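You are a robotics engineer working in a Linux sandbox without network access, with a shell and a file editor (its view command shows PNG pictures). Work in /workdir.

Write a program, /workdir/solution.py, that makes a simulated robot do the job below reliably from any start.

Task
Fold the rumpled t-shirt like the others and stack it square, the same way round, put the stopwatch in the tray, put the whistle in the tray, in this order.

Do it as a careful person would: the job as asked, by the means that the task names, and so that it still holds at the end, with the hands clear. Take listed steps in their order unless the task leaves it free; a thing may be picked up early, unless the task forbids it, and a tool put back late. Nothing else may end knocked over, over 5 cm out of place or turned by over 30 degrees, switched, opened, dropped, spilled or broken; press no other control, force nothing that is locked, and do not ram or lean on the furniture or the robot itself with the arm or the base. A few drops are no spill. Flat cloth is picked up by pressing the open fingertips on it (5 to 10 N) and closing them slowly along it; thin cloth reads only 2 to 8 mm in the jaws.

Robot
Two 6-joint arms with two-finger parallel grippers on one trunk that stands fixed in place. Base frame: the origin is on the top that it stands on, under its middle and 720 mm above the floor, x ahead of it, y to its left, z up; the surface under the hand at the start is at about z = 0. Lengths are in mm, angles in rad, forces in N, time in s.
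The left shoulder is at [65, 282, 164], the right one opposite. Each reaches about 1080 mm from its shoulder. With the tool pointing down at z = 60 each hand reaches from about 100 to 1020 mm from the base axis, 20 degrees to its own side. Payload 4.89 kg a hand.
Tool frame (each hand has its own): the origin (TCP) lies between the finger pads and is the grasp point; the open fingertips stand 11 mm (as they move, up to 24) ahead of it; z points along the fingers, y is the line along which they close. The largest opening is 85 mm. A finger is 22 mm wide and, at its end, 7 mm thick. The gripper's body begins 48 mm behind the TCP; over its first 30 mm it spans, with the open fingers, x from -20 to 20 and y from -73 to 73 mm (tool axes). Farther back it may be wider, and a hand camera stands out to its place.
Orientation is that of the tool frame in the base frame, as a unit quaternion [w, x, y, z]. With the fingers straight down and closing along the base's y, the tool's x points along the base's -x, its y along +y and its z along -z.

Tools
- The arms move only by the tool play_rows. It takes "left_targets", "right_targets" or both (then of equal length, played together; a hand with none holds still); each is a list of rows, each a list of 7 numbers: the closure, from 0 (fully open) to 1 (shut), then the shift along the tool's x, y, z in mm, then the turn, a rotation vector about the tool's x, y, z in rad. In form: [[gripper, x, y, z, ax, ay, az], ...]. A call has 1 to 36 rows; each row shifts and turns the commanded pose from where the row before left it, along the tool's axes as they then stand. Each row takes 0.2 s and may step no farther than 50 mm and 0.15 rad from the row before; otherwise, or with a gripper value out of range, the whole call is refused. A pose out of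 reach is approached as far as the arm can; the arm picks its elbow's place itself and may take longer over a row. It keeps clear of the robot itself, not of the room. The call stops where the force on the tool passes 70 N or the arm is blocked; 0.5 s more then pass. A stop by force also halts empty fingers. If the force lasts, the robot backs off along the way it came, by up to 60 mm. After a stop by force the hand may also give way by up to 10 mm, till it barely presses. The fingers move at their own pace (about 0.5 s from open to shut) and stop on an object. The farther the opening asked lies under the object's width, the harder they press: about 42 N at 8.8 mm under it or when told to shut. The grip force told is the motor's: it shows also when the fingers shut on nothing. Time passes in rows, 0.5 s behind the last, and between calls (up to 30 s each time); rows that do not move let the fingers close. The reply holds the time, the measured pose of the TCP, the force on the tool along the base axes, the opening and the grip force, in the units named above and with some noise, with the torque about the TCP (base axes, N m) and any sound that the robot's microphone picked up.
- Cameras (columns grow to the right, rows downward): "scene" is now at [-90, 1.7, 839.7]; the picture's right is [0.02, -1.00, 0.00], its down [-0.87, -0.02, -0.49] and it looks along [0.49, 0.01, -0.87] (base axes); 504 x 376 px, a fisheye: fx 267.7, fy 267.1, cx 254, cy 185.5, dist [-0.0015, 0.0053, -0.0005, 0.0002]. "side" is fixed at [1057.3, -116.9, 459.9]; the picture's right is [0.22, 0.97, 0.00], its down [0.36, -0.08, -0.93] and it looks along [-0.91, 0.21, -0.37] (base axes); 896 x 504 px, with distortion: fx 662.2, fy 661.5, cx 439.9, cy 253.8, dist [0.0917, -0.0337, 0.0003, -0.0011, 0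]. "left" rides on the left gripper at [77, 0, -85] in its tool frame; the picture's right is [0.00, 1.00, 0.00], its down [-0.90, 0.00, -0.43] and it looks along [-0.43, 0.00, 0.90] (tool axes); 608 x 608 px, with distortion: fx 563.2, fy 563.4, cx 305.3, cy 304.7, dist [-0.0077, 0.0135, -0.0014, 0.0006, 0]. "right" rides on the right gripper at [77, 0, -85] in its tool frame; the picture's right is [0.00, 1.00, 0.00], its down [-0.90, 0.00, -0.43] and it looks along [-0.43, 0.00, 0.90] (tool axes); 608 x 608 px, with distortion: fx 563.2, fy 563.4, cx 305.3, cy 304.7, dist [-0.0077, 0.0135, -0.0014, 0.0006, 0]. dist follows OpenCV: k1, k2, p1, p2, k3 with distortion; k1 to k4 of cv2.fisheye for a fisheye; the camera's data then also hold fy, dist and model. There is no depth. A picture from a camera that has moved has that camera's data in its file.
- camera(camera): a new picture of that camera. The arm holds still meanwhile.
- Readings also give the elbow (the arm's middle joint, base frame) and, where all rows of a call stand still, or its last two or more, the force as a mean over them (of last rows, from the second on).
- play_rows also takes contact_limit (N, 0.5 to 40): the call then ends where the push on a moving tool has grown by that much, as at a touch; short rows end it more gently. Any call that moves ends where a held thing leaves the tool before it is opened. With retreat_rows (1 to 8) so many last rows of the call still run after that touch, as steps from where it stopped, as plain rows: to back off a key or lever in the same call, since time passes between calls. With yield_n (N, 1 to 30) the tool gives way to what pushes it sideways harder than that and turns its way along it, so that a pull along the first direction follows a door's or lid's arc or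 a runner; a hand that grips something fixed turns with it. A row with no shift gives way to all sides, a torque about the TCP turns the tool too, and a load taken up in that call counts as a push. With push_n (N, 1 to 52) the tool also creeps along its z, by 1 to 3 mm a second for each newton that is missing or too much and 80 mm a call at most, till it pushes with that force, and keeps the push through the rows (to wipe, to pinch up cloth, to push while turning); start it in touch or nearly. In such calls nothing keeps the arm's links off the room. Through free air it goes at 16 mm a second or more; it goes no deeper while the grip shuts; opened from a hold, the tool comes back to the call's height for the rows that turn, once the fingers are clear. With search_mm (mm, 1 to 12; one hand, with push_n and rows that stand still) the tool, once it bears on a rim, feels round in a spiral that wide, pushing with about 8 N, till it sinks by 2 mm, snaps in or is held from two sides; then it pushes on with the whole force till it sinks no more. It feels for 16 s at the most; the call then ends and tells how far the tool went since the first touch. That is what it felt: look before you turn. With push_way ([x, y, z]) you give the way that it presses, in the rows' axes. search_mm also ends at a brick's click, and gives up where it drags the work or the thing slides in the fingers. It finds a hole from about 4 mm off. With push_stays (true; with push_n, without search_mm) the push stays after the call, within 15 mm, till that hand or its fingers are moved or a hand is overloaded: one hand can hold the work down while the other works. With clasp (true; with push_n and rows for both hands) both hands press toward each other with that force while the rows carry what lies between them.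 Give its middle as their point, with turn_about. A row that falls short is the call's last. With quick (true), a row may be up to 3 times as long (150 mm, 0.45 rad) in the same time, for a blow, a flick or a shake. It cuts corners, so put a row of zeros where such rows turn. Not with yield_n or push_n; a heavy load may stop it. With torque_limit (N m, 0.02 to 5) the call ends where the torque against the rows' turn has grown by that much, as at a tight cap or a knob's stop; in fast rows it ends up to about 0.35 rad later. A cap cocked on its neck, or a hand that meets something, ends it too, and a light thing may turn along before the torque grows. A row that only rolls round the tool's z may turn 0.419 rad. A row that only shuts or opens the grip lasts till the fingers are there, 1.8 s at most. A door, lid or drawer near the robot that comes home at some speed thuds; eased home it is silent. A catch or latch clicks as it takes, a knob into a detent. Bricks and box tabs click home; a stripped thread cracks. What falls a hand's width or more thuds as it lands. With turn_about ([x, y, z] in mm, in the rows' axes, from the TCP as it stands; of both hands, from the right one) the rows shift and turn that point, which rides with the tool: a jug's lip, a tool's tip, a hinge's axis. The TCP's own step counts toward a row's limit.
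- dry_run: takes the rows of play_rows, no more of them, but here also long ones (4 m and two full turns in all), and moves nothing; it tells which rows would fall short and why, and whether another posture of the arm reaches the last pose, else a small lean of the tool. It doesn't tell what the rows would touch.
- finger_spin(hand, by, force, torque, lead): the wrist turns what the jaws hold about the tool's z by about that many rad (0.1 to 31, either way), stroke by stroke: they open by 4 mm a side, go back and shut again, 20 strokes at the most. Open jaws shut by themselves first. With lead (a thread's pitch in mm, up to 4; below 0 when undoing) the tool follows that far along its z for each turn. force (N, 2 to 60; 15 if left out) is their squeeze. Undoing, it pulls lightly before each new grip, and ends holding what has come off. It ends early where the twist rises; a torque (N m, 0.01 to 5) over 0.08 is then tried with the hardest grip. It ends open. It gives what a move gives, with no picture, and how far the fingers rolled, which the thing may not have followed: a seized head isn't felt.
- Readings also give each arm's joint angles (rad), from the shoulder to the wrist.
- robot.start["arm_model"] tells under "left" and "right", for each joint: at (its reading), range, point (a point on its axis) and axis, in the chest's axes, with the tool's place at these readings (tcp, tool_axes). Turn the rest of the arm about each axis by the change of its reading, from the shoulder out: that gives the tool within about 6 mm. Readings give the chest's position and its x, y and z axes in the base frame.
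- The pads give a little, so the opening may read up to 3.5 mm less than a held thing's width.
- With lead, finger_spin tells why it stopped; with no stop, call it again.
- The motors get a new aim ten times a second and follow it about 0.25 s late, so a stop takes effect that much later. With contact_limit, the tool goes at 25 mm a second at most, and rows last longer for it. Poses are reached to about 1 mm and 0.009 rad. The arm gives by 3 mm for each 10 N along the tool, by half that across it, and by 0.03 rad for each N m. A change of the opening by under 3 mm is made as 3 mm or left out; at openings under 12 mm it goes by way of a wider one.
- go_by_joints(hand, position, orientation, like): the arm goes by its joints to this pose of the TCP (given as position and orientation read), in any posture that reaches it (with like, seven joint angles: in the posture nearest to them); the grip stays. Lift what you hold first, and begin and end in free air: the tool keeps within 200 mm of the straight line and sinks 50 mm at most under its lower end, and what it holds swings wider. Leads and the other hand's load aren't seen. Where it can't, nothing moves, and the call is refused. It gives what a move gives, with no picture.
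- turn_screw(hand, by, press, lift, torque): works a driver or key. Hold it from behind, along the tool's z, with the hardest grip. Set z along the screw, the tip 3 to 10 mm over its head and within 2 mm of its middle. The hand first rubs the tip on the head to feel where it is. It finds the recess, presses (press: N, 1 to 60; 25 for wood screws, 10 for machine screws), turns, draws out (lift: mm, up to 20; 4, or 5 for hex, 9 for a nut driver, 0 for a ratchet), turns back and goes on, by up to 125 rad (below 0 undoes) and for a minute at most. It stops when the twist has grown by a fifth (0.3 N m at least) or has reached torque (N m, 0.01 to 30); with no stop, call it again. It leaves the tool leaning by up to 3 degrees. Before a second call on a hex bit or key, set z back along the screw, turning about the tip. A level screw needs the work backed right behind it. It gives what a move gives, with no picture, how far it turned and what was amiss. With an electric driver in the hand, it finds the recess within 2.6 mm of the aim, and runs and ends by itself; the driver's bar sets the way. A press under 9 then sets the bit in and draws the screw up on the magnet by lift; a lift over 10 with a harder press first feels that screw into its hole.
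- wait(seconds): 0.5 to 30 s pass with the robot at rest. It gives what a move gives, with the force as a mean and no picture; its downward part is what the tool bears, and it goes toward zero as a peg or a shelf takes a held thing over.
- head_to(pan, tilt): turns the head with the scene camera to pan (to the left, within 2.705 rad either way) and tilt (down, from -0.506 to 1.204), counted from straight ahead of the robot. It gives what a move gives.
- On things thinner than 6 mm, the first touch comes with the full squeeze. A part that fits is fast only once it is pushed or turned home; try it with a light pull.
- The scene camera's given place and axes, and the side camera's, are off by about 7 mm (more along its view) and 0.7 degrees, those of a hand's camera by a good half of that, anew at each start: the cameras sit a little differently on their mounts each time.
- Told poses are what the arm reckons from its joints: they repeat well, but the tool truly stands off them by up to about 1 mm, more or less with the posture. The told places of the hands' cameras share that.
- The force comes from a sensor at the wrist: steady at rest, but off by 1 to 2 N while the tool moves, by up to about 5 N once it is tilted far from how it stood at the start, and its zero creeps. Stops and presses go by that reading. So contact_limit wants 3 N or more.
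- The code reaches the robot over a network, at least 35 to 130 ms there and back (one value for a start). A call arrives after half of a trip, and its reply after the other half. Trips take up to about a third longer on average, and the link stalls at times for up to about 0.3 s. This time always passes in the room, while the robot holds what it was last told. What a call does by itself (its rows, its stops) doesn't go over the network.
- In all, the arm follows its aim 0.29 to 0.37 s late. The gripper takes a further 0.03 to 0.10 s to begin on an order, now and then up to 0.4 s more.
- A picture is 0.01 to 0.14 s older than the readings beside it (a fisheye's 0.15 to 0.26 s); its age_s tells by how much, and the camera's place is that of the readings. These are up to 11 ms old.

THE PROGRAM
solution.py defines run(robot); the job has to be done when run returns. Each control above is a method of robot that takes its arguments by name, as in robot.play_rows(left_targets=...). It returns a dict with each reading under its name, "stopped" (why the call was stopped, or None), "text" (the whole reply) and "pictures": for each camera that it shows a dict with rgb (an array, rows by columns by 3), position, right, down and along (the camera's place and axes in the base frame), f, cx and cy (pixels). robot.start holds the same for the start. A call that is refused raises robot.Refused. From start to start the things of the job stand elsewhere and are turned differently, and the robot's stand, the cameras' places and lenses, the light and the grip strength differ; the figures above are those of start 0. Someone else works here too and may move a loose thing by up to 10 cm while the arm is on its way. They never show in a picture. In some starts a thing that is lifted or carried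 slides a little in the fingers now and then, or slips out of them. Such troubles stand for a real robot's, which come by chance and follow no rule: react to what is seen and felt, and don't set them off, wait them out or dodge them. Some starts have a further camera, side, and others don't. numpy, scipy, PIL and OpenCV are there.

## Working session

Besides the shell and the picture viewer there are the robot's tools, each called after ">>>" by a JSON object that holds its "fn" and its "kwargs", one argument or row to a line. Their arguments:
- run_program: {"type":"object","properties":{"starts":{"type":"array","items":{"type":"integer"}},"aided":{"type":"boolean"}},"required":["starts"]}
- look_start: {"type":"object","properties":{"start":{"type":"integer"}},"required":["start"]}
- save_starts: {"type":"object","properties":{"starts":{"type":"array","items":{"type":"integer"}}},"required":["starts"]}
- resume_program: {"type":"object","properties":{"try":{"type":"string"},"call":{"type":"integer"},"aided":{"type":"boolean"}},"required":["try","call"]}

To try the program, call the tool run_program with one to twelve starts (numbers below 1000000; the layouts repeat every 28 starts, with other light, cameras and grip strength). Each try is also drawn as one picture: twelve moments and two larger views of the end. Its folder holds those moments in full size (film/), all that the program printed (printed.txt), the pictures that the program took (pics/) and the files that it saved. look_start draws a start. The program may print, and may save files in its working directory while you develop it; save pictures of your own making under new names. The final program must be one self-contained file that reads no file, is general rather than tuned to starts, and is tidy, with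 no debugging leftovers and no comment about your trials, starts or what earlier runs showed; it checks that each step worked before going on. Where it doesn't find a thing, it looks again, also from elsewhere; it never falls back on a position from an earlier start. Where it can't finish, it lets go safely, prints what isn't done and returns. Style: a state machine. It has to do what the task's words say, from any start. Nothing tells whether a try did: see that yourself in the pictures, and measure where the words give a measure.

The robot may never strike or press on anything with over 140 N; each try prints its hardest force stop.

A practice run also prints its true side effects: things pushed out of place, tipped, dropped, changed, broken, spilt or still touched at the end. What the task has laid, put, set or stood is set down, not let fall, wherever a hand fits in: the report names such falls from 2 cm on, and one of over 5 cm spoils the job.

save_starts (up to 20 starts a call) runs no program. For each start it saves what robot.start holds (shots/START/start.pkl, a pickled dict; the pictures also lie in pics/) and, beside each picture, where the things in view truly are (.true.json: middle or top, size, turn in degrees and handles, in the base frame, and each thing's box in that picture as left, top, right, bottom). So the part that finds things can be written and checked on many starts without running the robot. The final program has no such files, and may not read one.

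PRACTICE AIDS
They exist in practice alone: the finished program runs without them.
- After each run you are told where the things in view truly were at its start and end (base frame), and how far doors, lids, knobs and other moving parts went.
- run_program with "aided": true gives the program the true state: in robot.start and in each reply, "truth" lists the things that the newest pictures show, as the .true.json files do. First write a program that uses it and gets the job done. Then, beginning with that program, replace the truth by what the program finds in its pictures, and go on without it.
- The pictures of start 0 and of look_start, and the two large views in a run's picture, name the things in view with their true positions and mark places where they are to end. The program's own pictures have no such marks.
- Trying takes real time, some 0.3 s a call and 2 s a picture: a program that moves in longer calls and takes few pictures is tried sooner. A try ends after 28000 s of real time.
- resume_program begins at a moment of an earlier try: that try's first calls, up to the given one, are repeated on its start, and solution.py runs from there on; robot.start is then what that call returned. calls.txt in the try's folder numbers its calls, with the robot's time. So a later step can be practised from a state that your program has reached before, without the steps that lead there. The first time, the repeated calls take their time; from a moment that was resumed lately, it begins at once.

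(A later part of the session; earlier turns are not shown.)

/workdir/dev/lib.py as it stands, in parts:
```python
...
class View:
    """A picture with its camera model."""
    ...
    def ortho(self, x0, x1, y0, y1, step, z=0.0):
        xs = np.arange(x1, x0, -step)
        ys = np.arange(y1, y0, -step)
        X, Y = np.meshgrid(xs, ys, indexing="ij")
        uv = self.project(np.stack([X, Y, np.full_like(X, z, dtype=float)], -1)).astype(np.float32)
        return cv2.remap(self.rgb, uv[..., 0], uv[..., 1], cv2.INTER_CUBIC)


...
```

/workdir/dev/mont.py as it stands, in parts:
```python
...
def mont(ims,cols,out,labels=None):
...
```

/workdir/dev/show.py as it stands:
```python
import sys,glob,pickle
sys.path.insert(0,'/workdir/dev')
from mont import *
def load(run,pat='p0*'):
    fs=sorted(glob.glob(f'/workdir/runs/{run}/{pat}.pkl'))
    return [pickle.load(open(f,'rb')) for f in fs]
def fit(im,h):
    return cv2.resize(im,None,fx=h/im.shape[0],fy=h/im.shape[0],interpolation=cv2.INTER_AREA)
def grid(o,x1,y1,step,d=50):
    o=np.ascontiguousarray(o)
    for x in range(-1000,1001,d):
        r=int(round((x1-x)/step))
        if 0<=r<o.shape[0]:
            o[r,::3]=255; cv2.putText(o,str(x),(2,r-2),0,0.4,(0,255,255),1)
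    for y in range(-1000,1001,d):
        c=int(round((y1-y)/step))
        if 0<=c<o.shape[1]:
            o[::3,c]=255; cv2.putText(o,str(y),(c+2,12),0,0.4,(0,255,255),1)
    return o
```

View /workdir/start0/pics/000_scene.png

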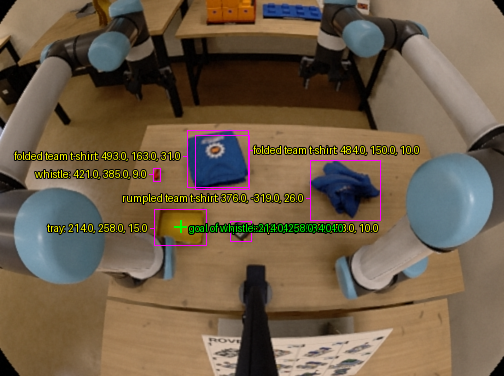

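View /workdir/runs/011_start0/film.png

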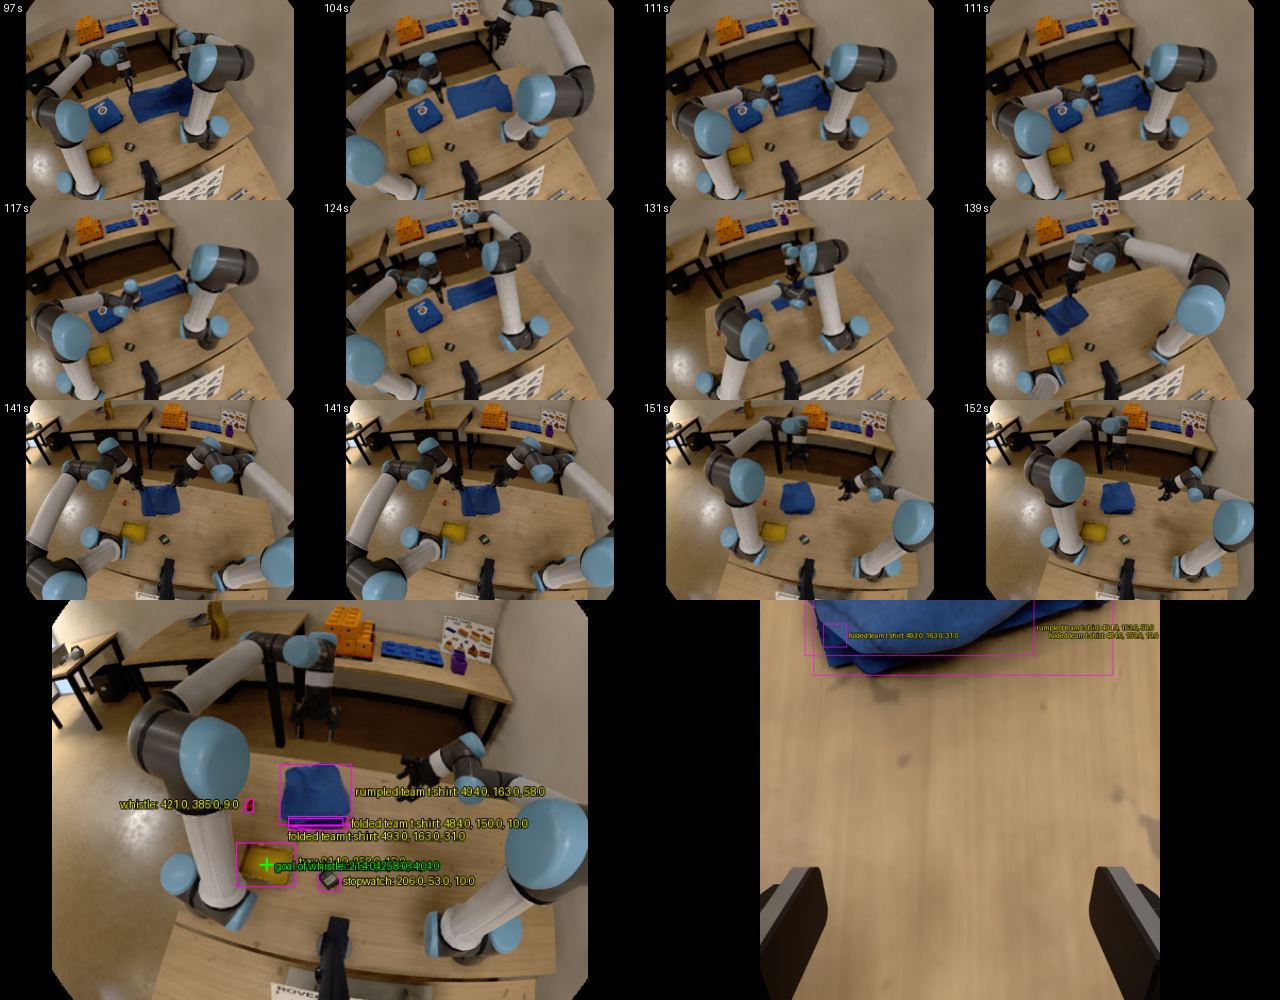

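```bash
cd /workdir && cat runs/011_start0/log.txt; cat shots/0/pics/000_scene.true.json 2>/dev/null || ls shots/0 shots/0/*; ls v
```

```text
down t 127.6 | l p[469.9, -277.5, 26.9] F[-1.1, 0.3, 5.3] o50.9 | r p[623.8, -275.3, 26.9] F[0.4, 1.1, 4.0] o50.6
pinched t 131.2 | l p[468.9, -277.5, 29.9] F[-0.7, 0.6, 2.9] o4.8 | r p[625.3, -275.4, 30.9] F[-0.6, 1.5, -0.6] o4.8
   TRUTH {'own_corners': [[486.0, -154.0, 79.0], [593.0, -187.0, 79.0], [554.0, -211.0, 155.0], [525.0, -204.0, 114.0]], 'neck': [532.0, -231.0, 96.0], 'lies_open': 0.11, 'top_z': 314.0}
   TRUTH {'own_corners': [[373.0, 185.0, 80.0], [409.0, 79.0, 81.0], [366.0, 96.0, 159.0], [358.0, 119.0, 115.0]], 'neck': [343.0, 97.0, 97.0], 'lies_open': 0.11, 'top_z': 317.0}
   TRUTH {'own_corners': [[376.0, 187.0, 43.0], [420.0, 84.0, 43.0], [444.0, 122.0, 63.0], [404.0, 129.0, 47.0]], 'neck': [369.0, 106.0, 16.0], 'lies_open': 0.19, 'top_z': 179.0}
   TRUTH {'own_corners': [[380.0, 188.0, 44.0], [429.0, 85.0, 59.0], [463.0, 131.0, 61.0], [412.0, 138.0, 56.0]], 'neck': [393.0, 124.0, 54.0], 'lies_open': 0.27, 'top_z': 97.0}
laid t 146.2 | l p[575.2, 271.5, 83.1] F[-0.7, -1.3, -0.4] o4.5 | r p[620.1, 116.1, 85.2] F[0.0, 2.5, -1.8] o4.5
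  REPLY off 38  | None time: 148.2; left_position: [627.6, 287.8, 155.6]; left_orientation: [-0.055, 0.5, 0.779, -0.375]; left_contact_force: [-0.8, -0.8, -0.2]; left_torque: [0.04, -0.03, 0.04]; left_opening: 29.4; left_gripper_force: 0.1; left_joint angles: [-0.192, 0.543, 0.0, 1.388, 1.271, 1.126, -1.489]; left_elbow: [277.1, 455.0, 528.0]; right_position: [649.2, 123.6, 127.3]; right_orientation: [-0.394, 0.611, 0.676, -0.119]; right_contact_force: [0.1, 2.7, -1.8]; right_torque: [-0.14, 0.12, 0.28]; right_opening: 30.1; right_gripper_force: 0.0; right_joint angles: [0.401, 1.323, 0.0, 0.044, 0.721, 0.976, 1.665]; right_elbow: [436.2, -252.0, 268.0]; right hand out of reach, approached as far as the arm can: row 4 (row 4: joint 3 at its end (1 is at the shoulder); short by 39.0 mm and 0.0 rad); left joints allow a turn about the tool's z of: [1.571, -4.538]; right joints allow a turn about the tool's z of: [1.396, -4.712]; chest position: [0.0, 0.1, 164.1]; chest axes: [[1.0, 0.0, 0.0], [0.0, 1.0, 0.0], [0.0, 0.0, 1.0]]; head pan, tilt: [0.201, 0.949]
   TRUTH {'own_corners': [[380.0, 188.0, 44.0], [427.0, 85.0, 55.0], [462.0, 131.0, 61.0], [410.0, 138.0, 54.0]], 'neck': [391.0, 124.0, 51.0], 'lies_open': 0.27, 'top_z': 93.0}
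[{'name': 'rumpled team t-shirt', 'centre': [494.0, 163.0, 58.0], 'corners': [[618.0, 111.0, 70.0], [568.0, 285.0, 57.0], [366.0, 246.0, 55.0], [435.0, 27.0, 47.0]], 'top_z': 93.0, 'own_corners': [[380.0, 188.0, 44.0], [427.0, 85.0, 55.0], [462.0, 131.0, 61.0], [410.0, 138.0, 54.0]], 'lies_open': 0.27, 'neck': [391.0, 124.0, 51.0]}, {'name': 'stopwatch', 'centre': [206.0, 53.0, 10.0], 'size': [46.0, 64.0, 20.0], 'yaw': 140.0, 'tilt': 0, 'foot_top_z': [0.0, 20.0]}, {'name': 'match tray', 'top': [214.0, 258.0, 4.0], 'size': [154.0, 109.0], 'yaw': -89.0}, {'name': 'whistle', 'centre': [421.0, 385.0, 9.0], 'size': [45.0, 22.0, 18.0], 'yaw': -13.0, 'tilt': 0, 'foot_top_z': [0.0, 18.0]}, {'name': 'folded team t-shirt', 'centre': [493.0, 163.0, 31.0], 'size': [215.0, 244.0, 21.0], 'yaw': 107.0, 'tilt': 0, 'foot_top_z': [21.0, 41.0]}, {'name': 'folded team t-shirt', 'centre': [484.0, 150.0, 10.0], 'size': [215.0, 244.0, 21.0], 'yaw': 104.0, 'tilt': 0, 'foot_top_z': [-2.0, 22.0]}, {'name': 'tray', 'centre': [214.0, 258.0, 15.0], 'size': [160.0, 115.0, 30.0], 'yaw': -89.0, 'tilt': 0, 'foot_top_z': [0.0, 30.0]}]
{"time_s": 0.0, "things": [{"name": "rumpled team t-shirt", "centre": [376.0, -319.0, 26.0], "corners": [[504.0, -307.0, 5.0], [391.0, -186.0, 30.0], [257.0, -334.0, 3.0], [364.0, -469.0, 8.0]], "top_z": 80.0, "own_corners": [[434.0, -306.0, 6.0], [400.0, -348.0, 2.0], [372.0, -285.0, 1.0], [353.0, -464.0, 7.0]], "lies_open": 0.21, "neck": [330.0, -350.0, 2.0], "box": [310, 160, 380, 220]}, {"name": "stopwatch", "centre": [206.0, 53.0, 10.0], "size": [46.0, 64.0, 20.0], "yaw": 140.0, "tilt": 0, "foot_top_z": [0.0, 20.0], "box": [230, 221, 251, 241]}, {"name": "match tray", "top": [214.0, 258.0, 4.0], "size": [154.0, 109.0], "yaw": -89.0}, {"name": "whistle", "centre": [421.0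, 385.0, 9.0], "size": [45.0, 22.0, 18.0], "yaw": -13.0, "tilt": 0, "foot_top_z": [0.0, 18.0], "box": [153, 168, 160, 181]}, {"name": "folded team t-shirt", "centre": [493.0, 163.0, 31.0], "size": [215.0, 244.0, 21.0], "yaw": 107.0, "tilt": 0, "foot_top_z": [21.0, 41.0], "box": [187, 130, 248, 187]}, {"name": "folded team t-shirt", "centre": [484.0, 150.0, 10.0], "size": [215.0, 244.0, 21.0], "yaw": 104.0, "tilt": 0, "foot_top_z": [-2.0, 22.0], "box": [195, 135, 249, 189]}, {"name": "tray", "centre": [214.0, 258.0, 15.0], "size": [160.0, 115.0, 30.0], "yaw": -89.0, "tilt": 0, "foot_top_z": [0.0, 30.0], "box": [154, 209, 206, 245]}]}a.png
b.png
sc0.png
sc1.png
sc2.png
```

```bash
cd /workdir && cat dev/mont.py; ls runs/004_start3 runs/009_start0 runs/010_start0 runs/003_start0 runs/006_start1; grep -h stretch runs/004_start*/printed.txt | head -50; python3 - <<'E'
import json,glob
for s in range(28):
    T={}
    for f in glob.glob(f'/workdir/shots/{s}/pics/*.true.json'):
        for t in json.load(open(f))['things']:
            n=t['name']
            if n=='folded team t-shirt' and t['centre'][2]<20: continue
            if 'centre' in t: T[n]=(int(t['centre'][0]),int(t['centre'][1]),int(t.get('yaw',0)))
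    print(s,[ (k[:4],T.get(k)) for k in ['rumpled team t-shirt','folded team t-shirt','tray','stopwatch','whistle']], [k for k in T if k not in ['rumpled team t-shirt','folded team t-shirt','tray','stopwatch','whistle']])
E
```

```text
import cv2,numpy as np,sys
def mont(ims,cols,out,labels=None):
    h=max(i.shape[0] for i in ims);w=max(i.shape[1] for i in ims)
    rows=(len(ims)+cols-1)//cols
    M=np.zeros((rows*h,cols*w,3),np.uint8)
    for k,i in enumerate(ims):
        if i.ndim==2: i=cv2.cvtColor(i,cv2.COLOR_GRAY2BGR)
        r,c=divmod(k,cols); M[r*h:r*h+i.shape[0],c*w:c*w+i.shape[1]]=i
        if labels: cv2.putText(M,str(labels[k]),(c*w+4,r*h+18),0,0.6,(0,255,255),2)
    cv2.imwrite(out,M)
runs/003_start0:
calls.txt
film
film.png
p001_right.pkl
p002_left.pkl
p003_scene.pkl
p004_left.pkl
p005_side.pkl
p006_side.pkl
p007_scene.pkl
pics
printed.txt
solution.py

runs/004_start3:
calls.txt
film
film.png
p001_side.pkl
p002_scene.pkl
p003_side.pkl
p004_scene.pkl
p005_left.pkl
p006_side.pkl
p007_scene.pkl
p008_side.pkl
p009_scene.pkl
p010_left.pkl
p011_right.pkl
p012_scene.pkl
pics
printed.txt
solution.py

runs/006_start1:
calls.txt
dry.pk
film
film.png
pics
printed.txt
solution.py

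runs/009_start0:
calls.txt
film
film.png
log.txt
p001_side.pkl
p002_scene.pkl
p003_side.pkl
p004_right.pkl
p005_side.pkl
p006_side.pkl
p007_scene.pkl
p008_right.pkl
p009_side.pkl
pics
printed.txt
solution.py

runs/010_start0:
calls.txt
film
film.png
log.txt
p001_right.pkl
p002_side.pkl
p003_side.pkl
p004_scene.pkl
p005_right.pkl
p006_side.pkl
pics
printed.txt
solution.py
stretch t 39.0 | l p[480.3, 17.5, 445.9] F[-0.2, -0.7, -0.4] o4.8 | r p[481.5, -413.0, 446.6] F[0.1, -1.0, -0.5] o3.2
stretch t 40.0 | l p[480.1, 32.0, 445.2] F[0.3, -1.1, -0.8] o4.8 | r p[481.5, -413.1, 446.6] F[0.2, -0.9, -0.5] o3.2
stretch t 41.0 | l p[480.1, 46.9, 445.6] F[0.1, -1.7, -0.3] o4.8 | r p[481.5, -413.0, 446.6] F[0.2, -0.4, -0.6] o3.2
stretch t 42.0 | l p[480.4, 62.2, 445.4] F[-0.5, -2.1, 0.1] o4.8 | r p[481.5, -412.9, 446.6] F[0.2, 0.1, -0.7] o3.2
stretch t 43.0 | l p[479.6, 76.7, 445.1] F[0.1, -3.0, -0.4] o4.8 | r p[481.5, -412.8, 446.6] F[0.2, 0.9, -0.5] o3.2
stretch t 44.0 | l p[480.1, 91.9, 445.8] F[-0.1, -3.7, -0.1] o4.8 | r p[481.6, -412.6, 446.6] F[0.3, 1.9, -0.3] o3.2
stretch t 45.0 | l p[479.7, 106.3, 445.1] F[-0.5, -4.4, -0.4] o4.8 | r p[481.6, -412.2, 446.6] F[0.1, 3.1, -0.6] o3.2
stretch t 45.6 | l p[479.1, 13.8, 446.1] F[-0.4, -1.6, -0.4] o7.2 | r p[481.4, -424.0, 446.8] F[0.0, 1.4, 0.0] o3.5
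stretch t 46.5 | l p[478.8, 28.4, 446.7] F[0.0, -2.1, 0.0] o7.2 | r p[481.5, -423.8, 446.7] F[0.1, 2.1, -0.4] o3.5
stretch t 47.4 | l p[479.6, 44.0, 447.2] F[-0.2, -3.5, 0.2] o7.2 | r p[481.5, -423.5, 446.7] F[-0.3, 3.3, -0.2] o3.5
stretch t 43.4 | l p[479.7, 14.7, 447.6] F[0.5, -2.0, -0.4] o7.9 | r p[481.2, -421.8, 446.7] F[-0.3, 2.0, -0.8] o5.0
stretch t 44.5 | l p[479.6, 29.6, 447.0] F[0.2, -4.1, -0.7] o7.9 | r p[480.9, -421.6, 446.6] F[-0.2, 3.1, -1.0] o5.0
stretch t 45.3 | l p[477.7, 14.0, 447.2] F[0.9, -0.6, -0.3] o7.8 | r p[481.2, -417.3, 447.1] F[-0.1, 0.8, -0.5] o5.3
stretch t 46.2 | l p[478.1, 28.0, 446.7] F[-0.3, -2.4, -0.6] o7.8 | r p[481.2, -417.1, 447.1] F[0.1, 1.6, -0.2] o5.3
stretch t 47.2 | l p[478.1, 43.1, 447.1] F[0.5, -3.2, -0.6] o7.8 | r p[481.2, -416.9, 447.0] F[0.1, 2.4, -0.3] o5.3
stretch t 48.2 | l p[478.0, 59.1, 446.8] F[0.3, -0.5, 0.2] o7.8 | r p[481.0, -417.4, 447.1] F[0.3, 0.2, -0.5] o0.0
stretch t 49.1 | l p[477.9, 74.0, 446.7] F[-0.7, -0.5, -1.0] o7.8 | r p[481.0, -417.5, 447.1] F[0.2, 0.4, -0.1] o0.0
stretch t 50.0 | l p[478.2, 89.2, 446.9] F[-0.5, 0.2, -0.8] o7.8 | r p[481.0, -417.5, 447.1] F[0.0, -0.1, -0.3] o0.0
stretch t 51.0 | l p[477.8, 104.4, 446.6] F[0.2, -0.3, -0.8] o7.8 | r p[481.0, -417.5, 447.1] F[0.1, 0.4, -0.5] o0.0
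stretch t 51.9 | l p[478.1, 119.3, 446.8] F[-1.0, -0.4, -0.7] o7.8 | r p[481.0, -417.5, 447.1] F[0.7, 0.2, -0.3] o0.0
stretch t 52.9 | l p[477.9, 134.0, 447.5] F[-0.1, -0.2, -0.5] o7.8 | r p[481.0, -417.5, 447.1] F[0.3, 0.1, -0.5] o0.0
stretch t 53.8 | l p[478.3, 149.3, 446.7] F[0.1, 0.3, -0.8] o7.8 | r p[481.0, -417.5, 447.1] F[0.3, -0.1, -0.3] o0.0
stretch t 54.7 | l p[477.7, 164.3, 447.2] F[0.6, -0.9, -0.1] o7.8 | r p[481.0, -417.5, 447.1] F[0.5, 0.1, -0.4] o0.0
stretch t 55.7 | l p[477.9, 178.8, 447.3] F[0.3, -0.1, -0.6] o7.8 | r p[481.0, -417.5, 447.1] F[0.5, 0.3, 0.0] o0.0
0 [('rump', (376, -319, 0)), ('fold', (493, 163, 107)), ('tray', (214, 258, -89)), ('stop', (206, 53, 140)), ('whis', (421, 385, -13))] []
1 [('rump', (348, -226, 0)), ('fold', (493, 157, 91)), ('tray', None), ('stop', (106, -36, -33)), ('whis', (433, 413, 94))] []
2 [('rump', (207, 187, 0)), ('fold', None), ('tray', None), ('stop', (253, -133, -4)), ('whis', (301, -439, -87))] ['leaflet']
3 [('rump', (352, -155, 0)), ('fold', (526, 261, 93)), ('tray', None), ('stop', (95, 99, 172)), ('whis', (397, 486, -125))] []
4 [('rump', (399, -212, 0)), ('fold', (475, 177, 106)), ('tray', (197, 176, -1)), ('stop', (76, -72, -165)), ('whis', (231, 317, 79))] []
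5 [('rump', (355, -300, 0)), ('fold', (527, 107, 88)), ('tray', None), ('stop', (248, 47, 105)), ('whis', (189, 383, 165))] []
6 [('rump', (350, -267, 0)), ('fold', (480, 126, 112)), ('tray', None), ('stop', (161, 57, -1)), ('whis', (344, 396, 75))] []
7 [('rump', (389, 18, 0)), ('fold', None), ('tray', (226, 622, 19)), ('stop', (235, 397, -121)), ('whis', (480, 640, 28))] []
8 [('rump', (429, -142, 0)), ('fold', (524, 279, 96)), ('tray', (220, 114, 24)), ('stop', (207, 412, -94)), ('whis', (359, 460, -14))] []
9 [('rump', (301, -282, 0)), ('fold', (495, 110, 77)), ('tray', (202, 258, -33)), ('stop', (194, 0, 68)), ('whis', (346, 315, -71))] []
10 [('rump', (419, -228, 0)), ('fold', (512, 127, 100)), ('tray', None), ('stop', (257, 65, 87)), ('whis', (220, 346, 116))] []
11 [('rump', (362, -281, 0)), ('fold', (489, 144, 90)), ('tray', (245, 335, 80)), ('stop', (165, -34, 137)), ('whis', (430, 388, -72))] []
12 [('rump', (354, -302, 0)), ('fold', (504, 125, 98)), ('tray', (235, 335, 76)), ('stop', (235, -83, 60)), ('whis', (399, 381, 39))] []
13 [('rump', (430, -219, 0)), ('fold', (498, 119, 112)), ('tray', (246, 240, 88)), ('stop', (128, -9, -58)), ('whis', (383, 364, -33))] []
14 [('rump', (393, -116, 0)), ('fold', (482, 175, 89)), ('tray', None), ('stop', (244, 98, -45)), ('whis', (476, 542, 97))] []
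15 [('rump', (339, -237, 0)), ('fold', (491, 104, 91)), ('tray', (225, 230, -16)), ('stop', (334, 416, 129)), ('whis', (360, 294, -81))] []
16 [('rump', (279, 210, 0)), ('fold', None), ('tray', (369, -330, 172)), ('stop', (384, -50, 116)), ('whis', (419, -178, -115))] ['leaflet']
17 [('rump', (432, -275, 0)), ('fold', (488, 81, 98)), ('tray', None), ('stop', (245, -32, -50)), ('whis', (385, 265, -175))] []
18 [('rump', (391, -221, 0)), ('fold', (512, 204, 102)), ('tray', None), ('stop', (106, -5, -117)), ('whis', (319, 437, -57))] []
19 [('rump', (290, -205, 0)), ('fold', None), ('tray', None), ('stop', (300, 15, -154)), ('whis', (298, 425, -4))] []
20 [('rump', (380, -98, 0)), ('fold', (511, 256, 99)), ('tray', None), ('stop', (214, 32, 102)), ('whis', (337, 527, -118))] []
21 [('rump', (399, -196, 0)), ('fold', (499, 71, 99)), ('tray', None), ('stop', (119, 62, 70)), ('whis', (340, 378, -169))] []
22 [('rump', (440, -216, 0)), ('fold', (511, 162, 83)), ('tray', None), ('stop', (220, 366, -115)), ('whis', (355, 433, 41))] []
23 [('rump', (384, -223, 0)), ('fold', (497, 53, 109)), ('tray', None), ('stop', (239, 52, -110)), ('whis', (417, 308, 25))] []
24 [('rump', (365, -316, 0)), ('fold', (480, 94, 100)), ('tray', (227, 273, -87)), ('stop', (118, 60, -130)), ('whis', (420, 301, 107))] []
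25 [('rump', (334, -298, 0)), ('fold', (525, 163, 93)), ('tray', None), ('stop', (188, 11, 58)), ('whis', (362, 400, -130))] []
26 [('rump', (308, -240, 0)), ('fold', (501, 176, 85)), ('tray', None), ('stop', (206, -65, 98)), ('whis', (340, 362, 105))] []
27 [('rump', (392, -307, 0)), ('fold', (501, 165, 104)), ('tray', None), ('stop', (230, 423, -67)), ('whis', (404, 403, -63))] []
```

```bash
cd /workdir && cat > /tmp/a.py <<'E'
import sys; sys.path.insert(0,'/workdir/dev')
from show import *
from lib import View
ims=[]
for s in range(28):
    d=pickle.load(open(f'shots/{s}/start.pkl','rb'))
    v=View(d['pictures']['scene'])
    o=v.ortho(-100,850,-1000,900,5)[...,::-1]
    o=np.ascontiguousarray(np.clip(o*1.2,0,255).astype(np.uint8))
    for x in (200,700): o[int((850-x)/5),::3]=255
    for y in (0,-600): o[::3,int((900-y)/5)]=255
    ims.append(o)
mont(ims,4,'v/a.png',list(range(28)))
ims=[]
for r,n in [('004_start0','p011*'),('004_start3','p011*'),('004_start8','p011*'),('004_start18','p011*'),('010_start0','p001*'),('003_start0','p002*')]:
    ims.append(fit(load(r,n)[0]['pic']['rgb'][...,::-1],520))
mont(ims,3,'v/b.png')
E
python3 /tmp/a.py
```

```text
(no output)
```

View /workdir/v/a.png

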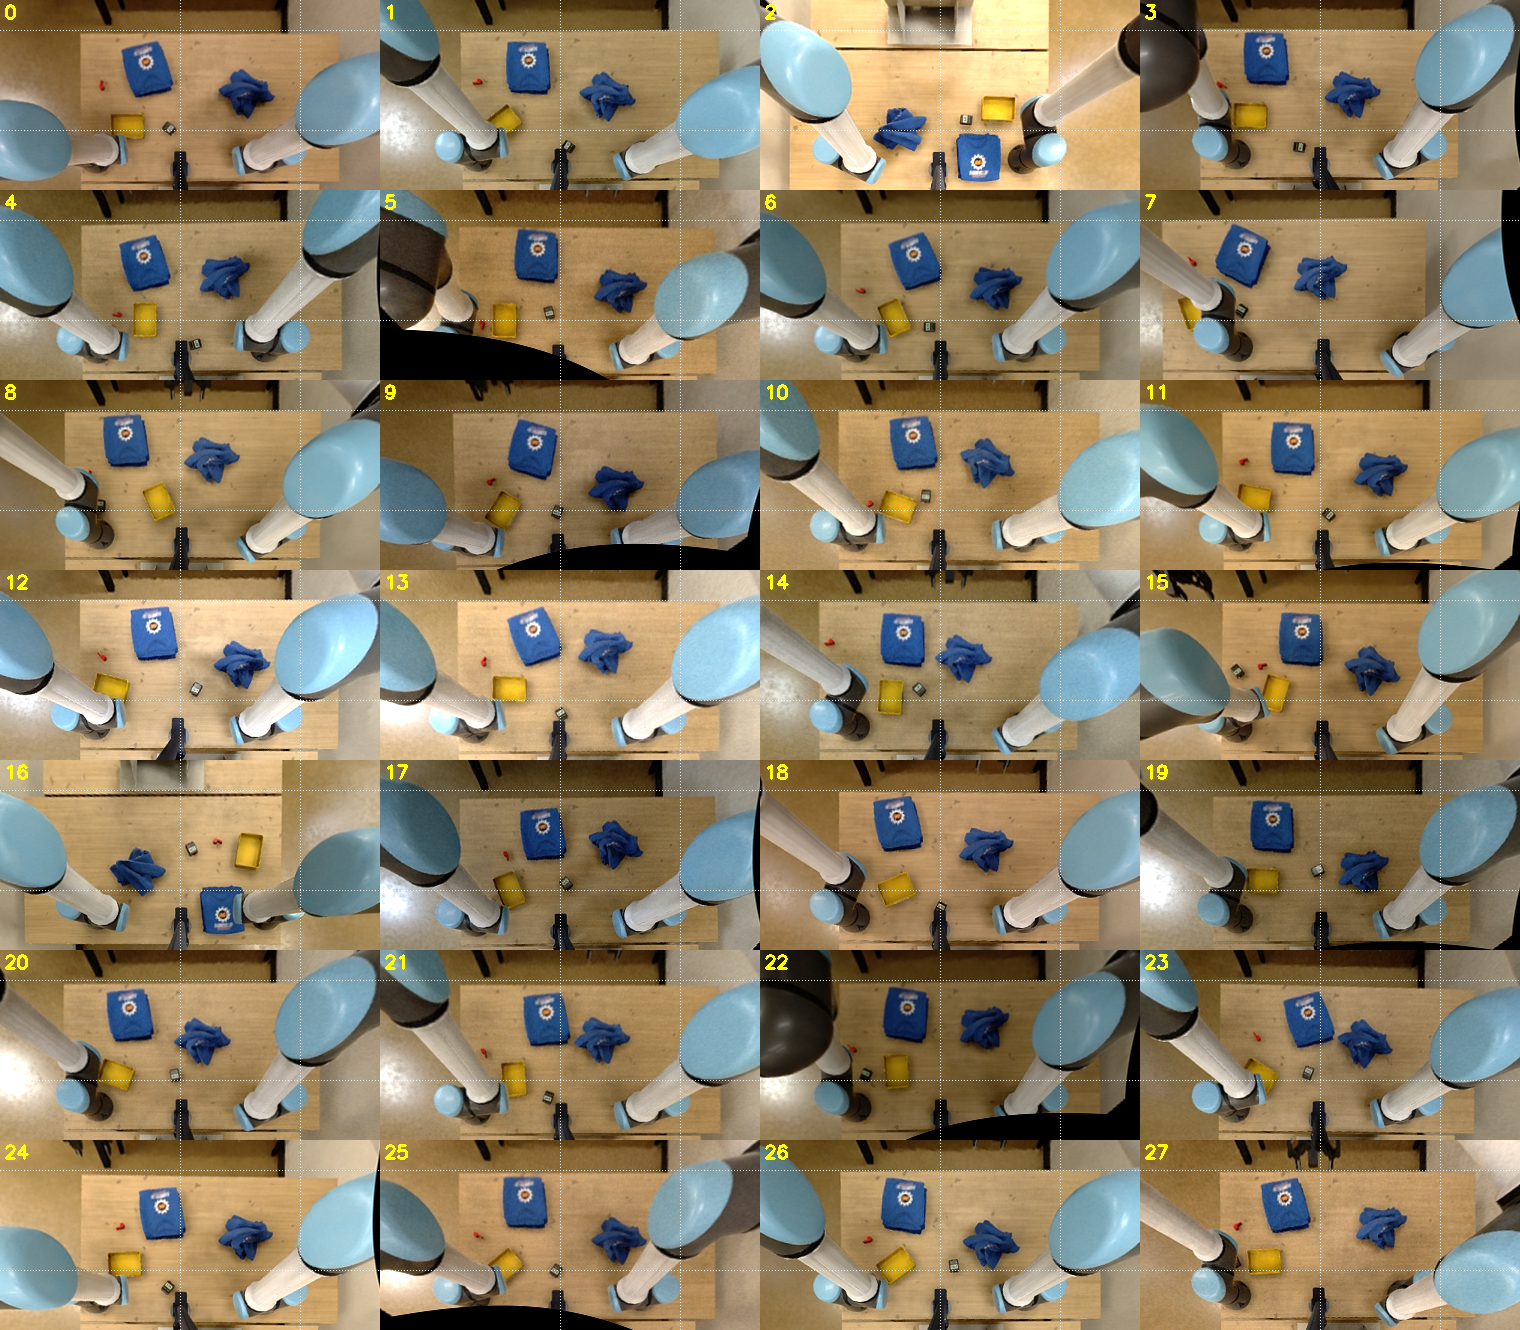

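View /workdir/v/b.png

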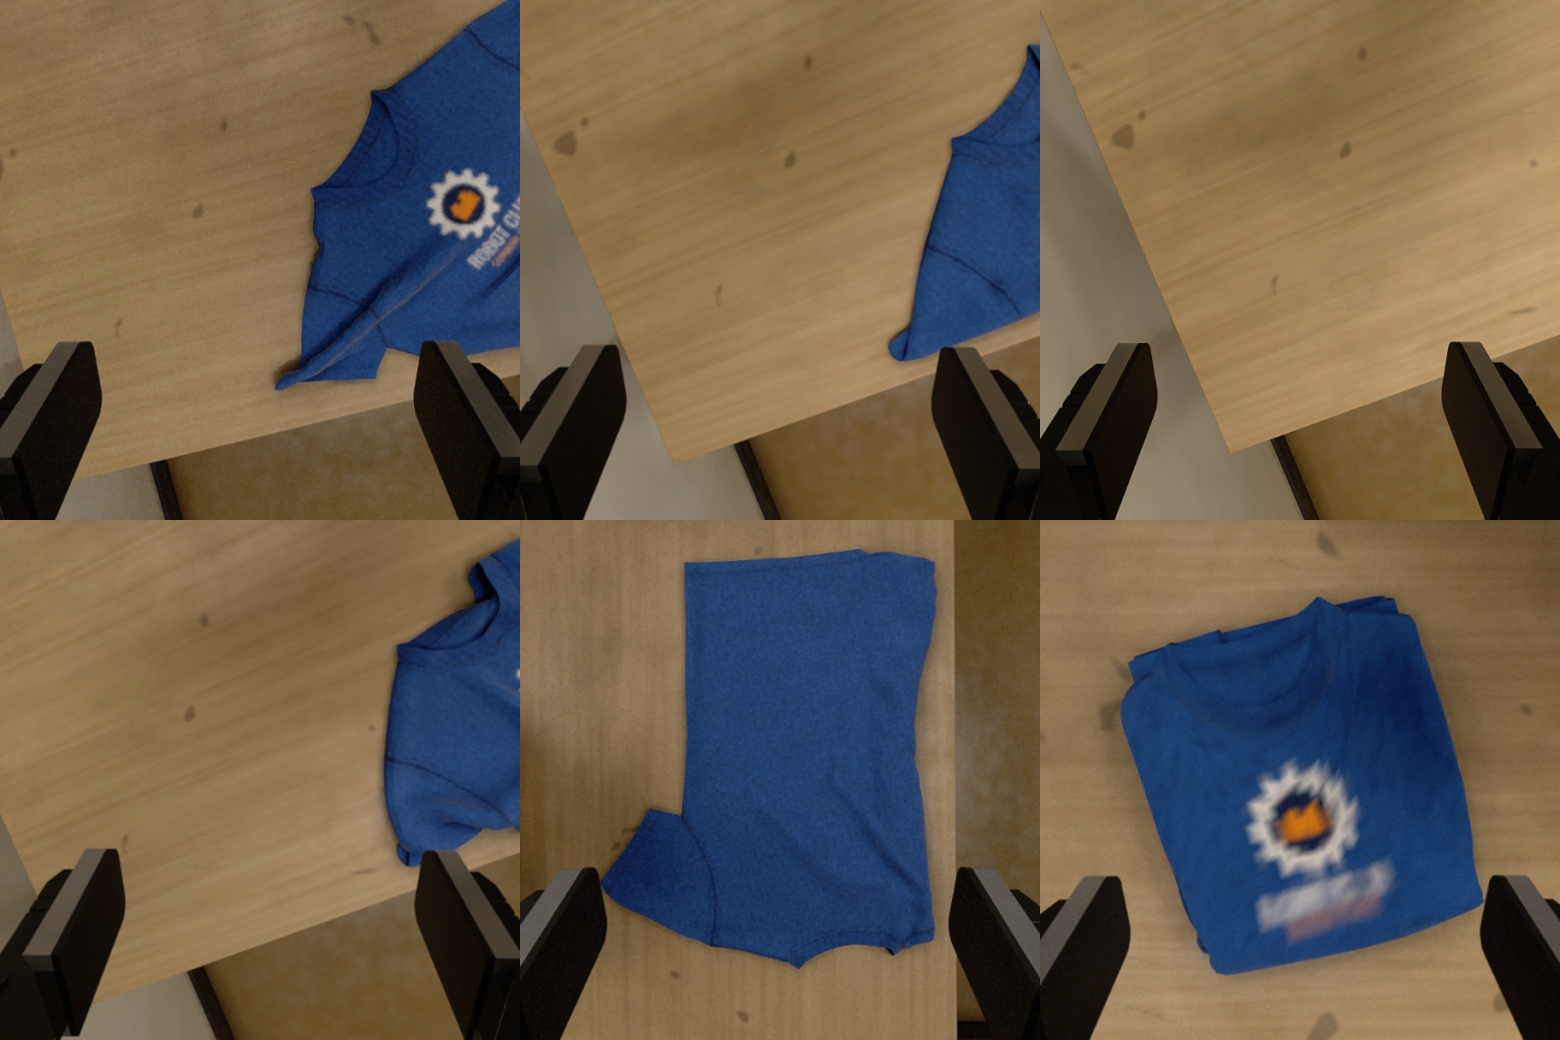

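```bash
cd /workdir && cat > /tmp/a.py <<'E'
import sys; sys.path.insert(0,'/workdir/dev')
from show import *
from lib import View
ims=[]
for r,n in [('004_start0','p010*'),('004_start3','p010*'),('004_start18','p010*'),('010_start0','p005*')]:
    v=View(load(r,n)[0]['pic'])
    ims.append(grid(v.ortho(200,720,-600,50,1.3,4)[...,::-1],720,50,1.3,100))
ims.append(fit(load('011_start0','p008*')[0]['pic']['rgb'][...,::-1],400))
ims.append(load('010_start0','p006*')[0]['pic']['rgb'][100:500,0:500,::-1])
mont(ims,3,'v/b.png')
E
python3 /tmp/a.py
```

```text
(no output)
```

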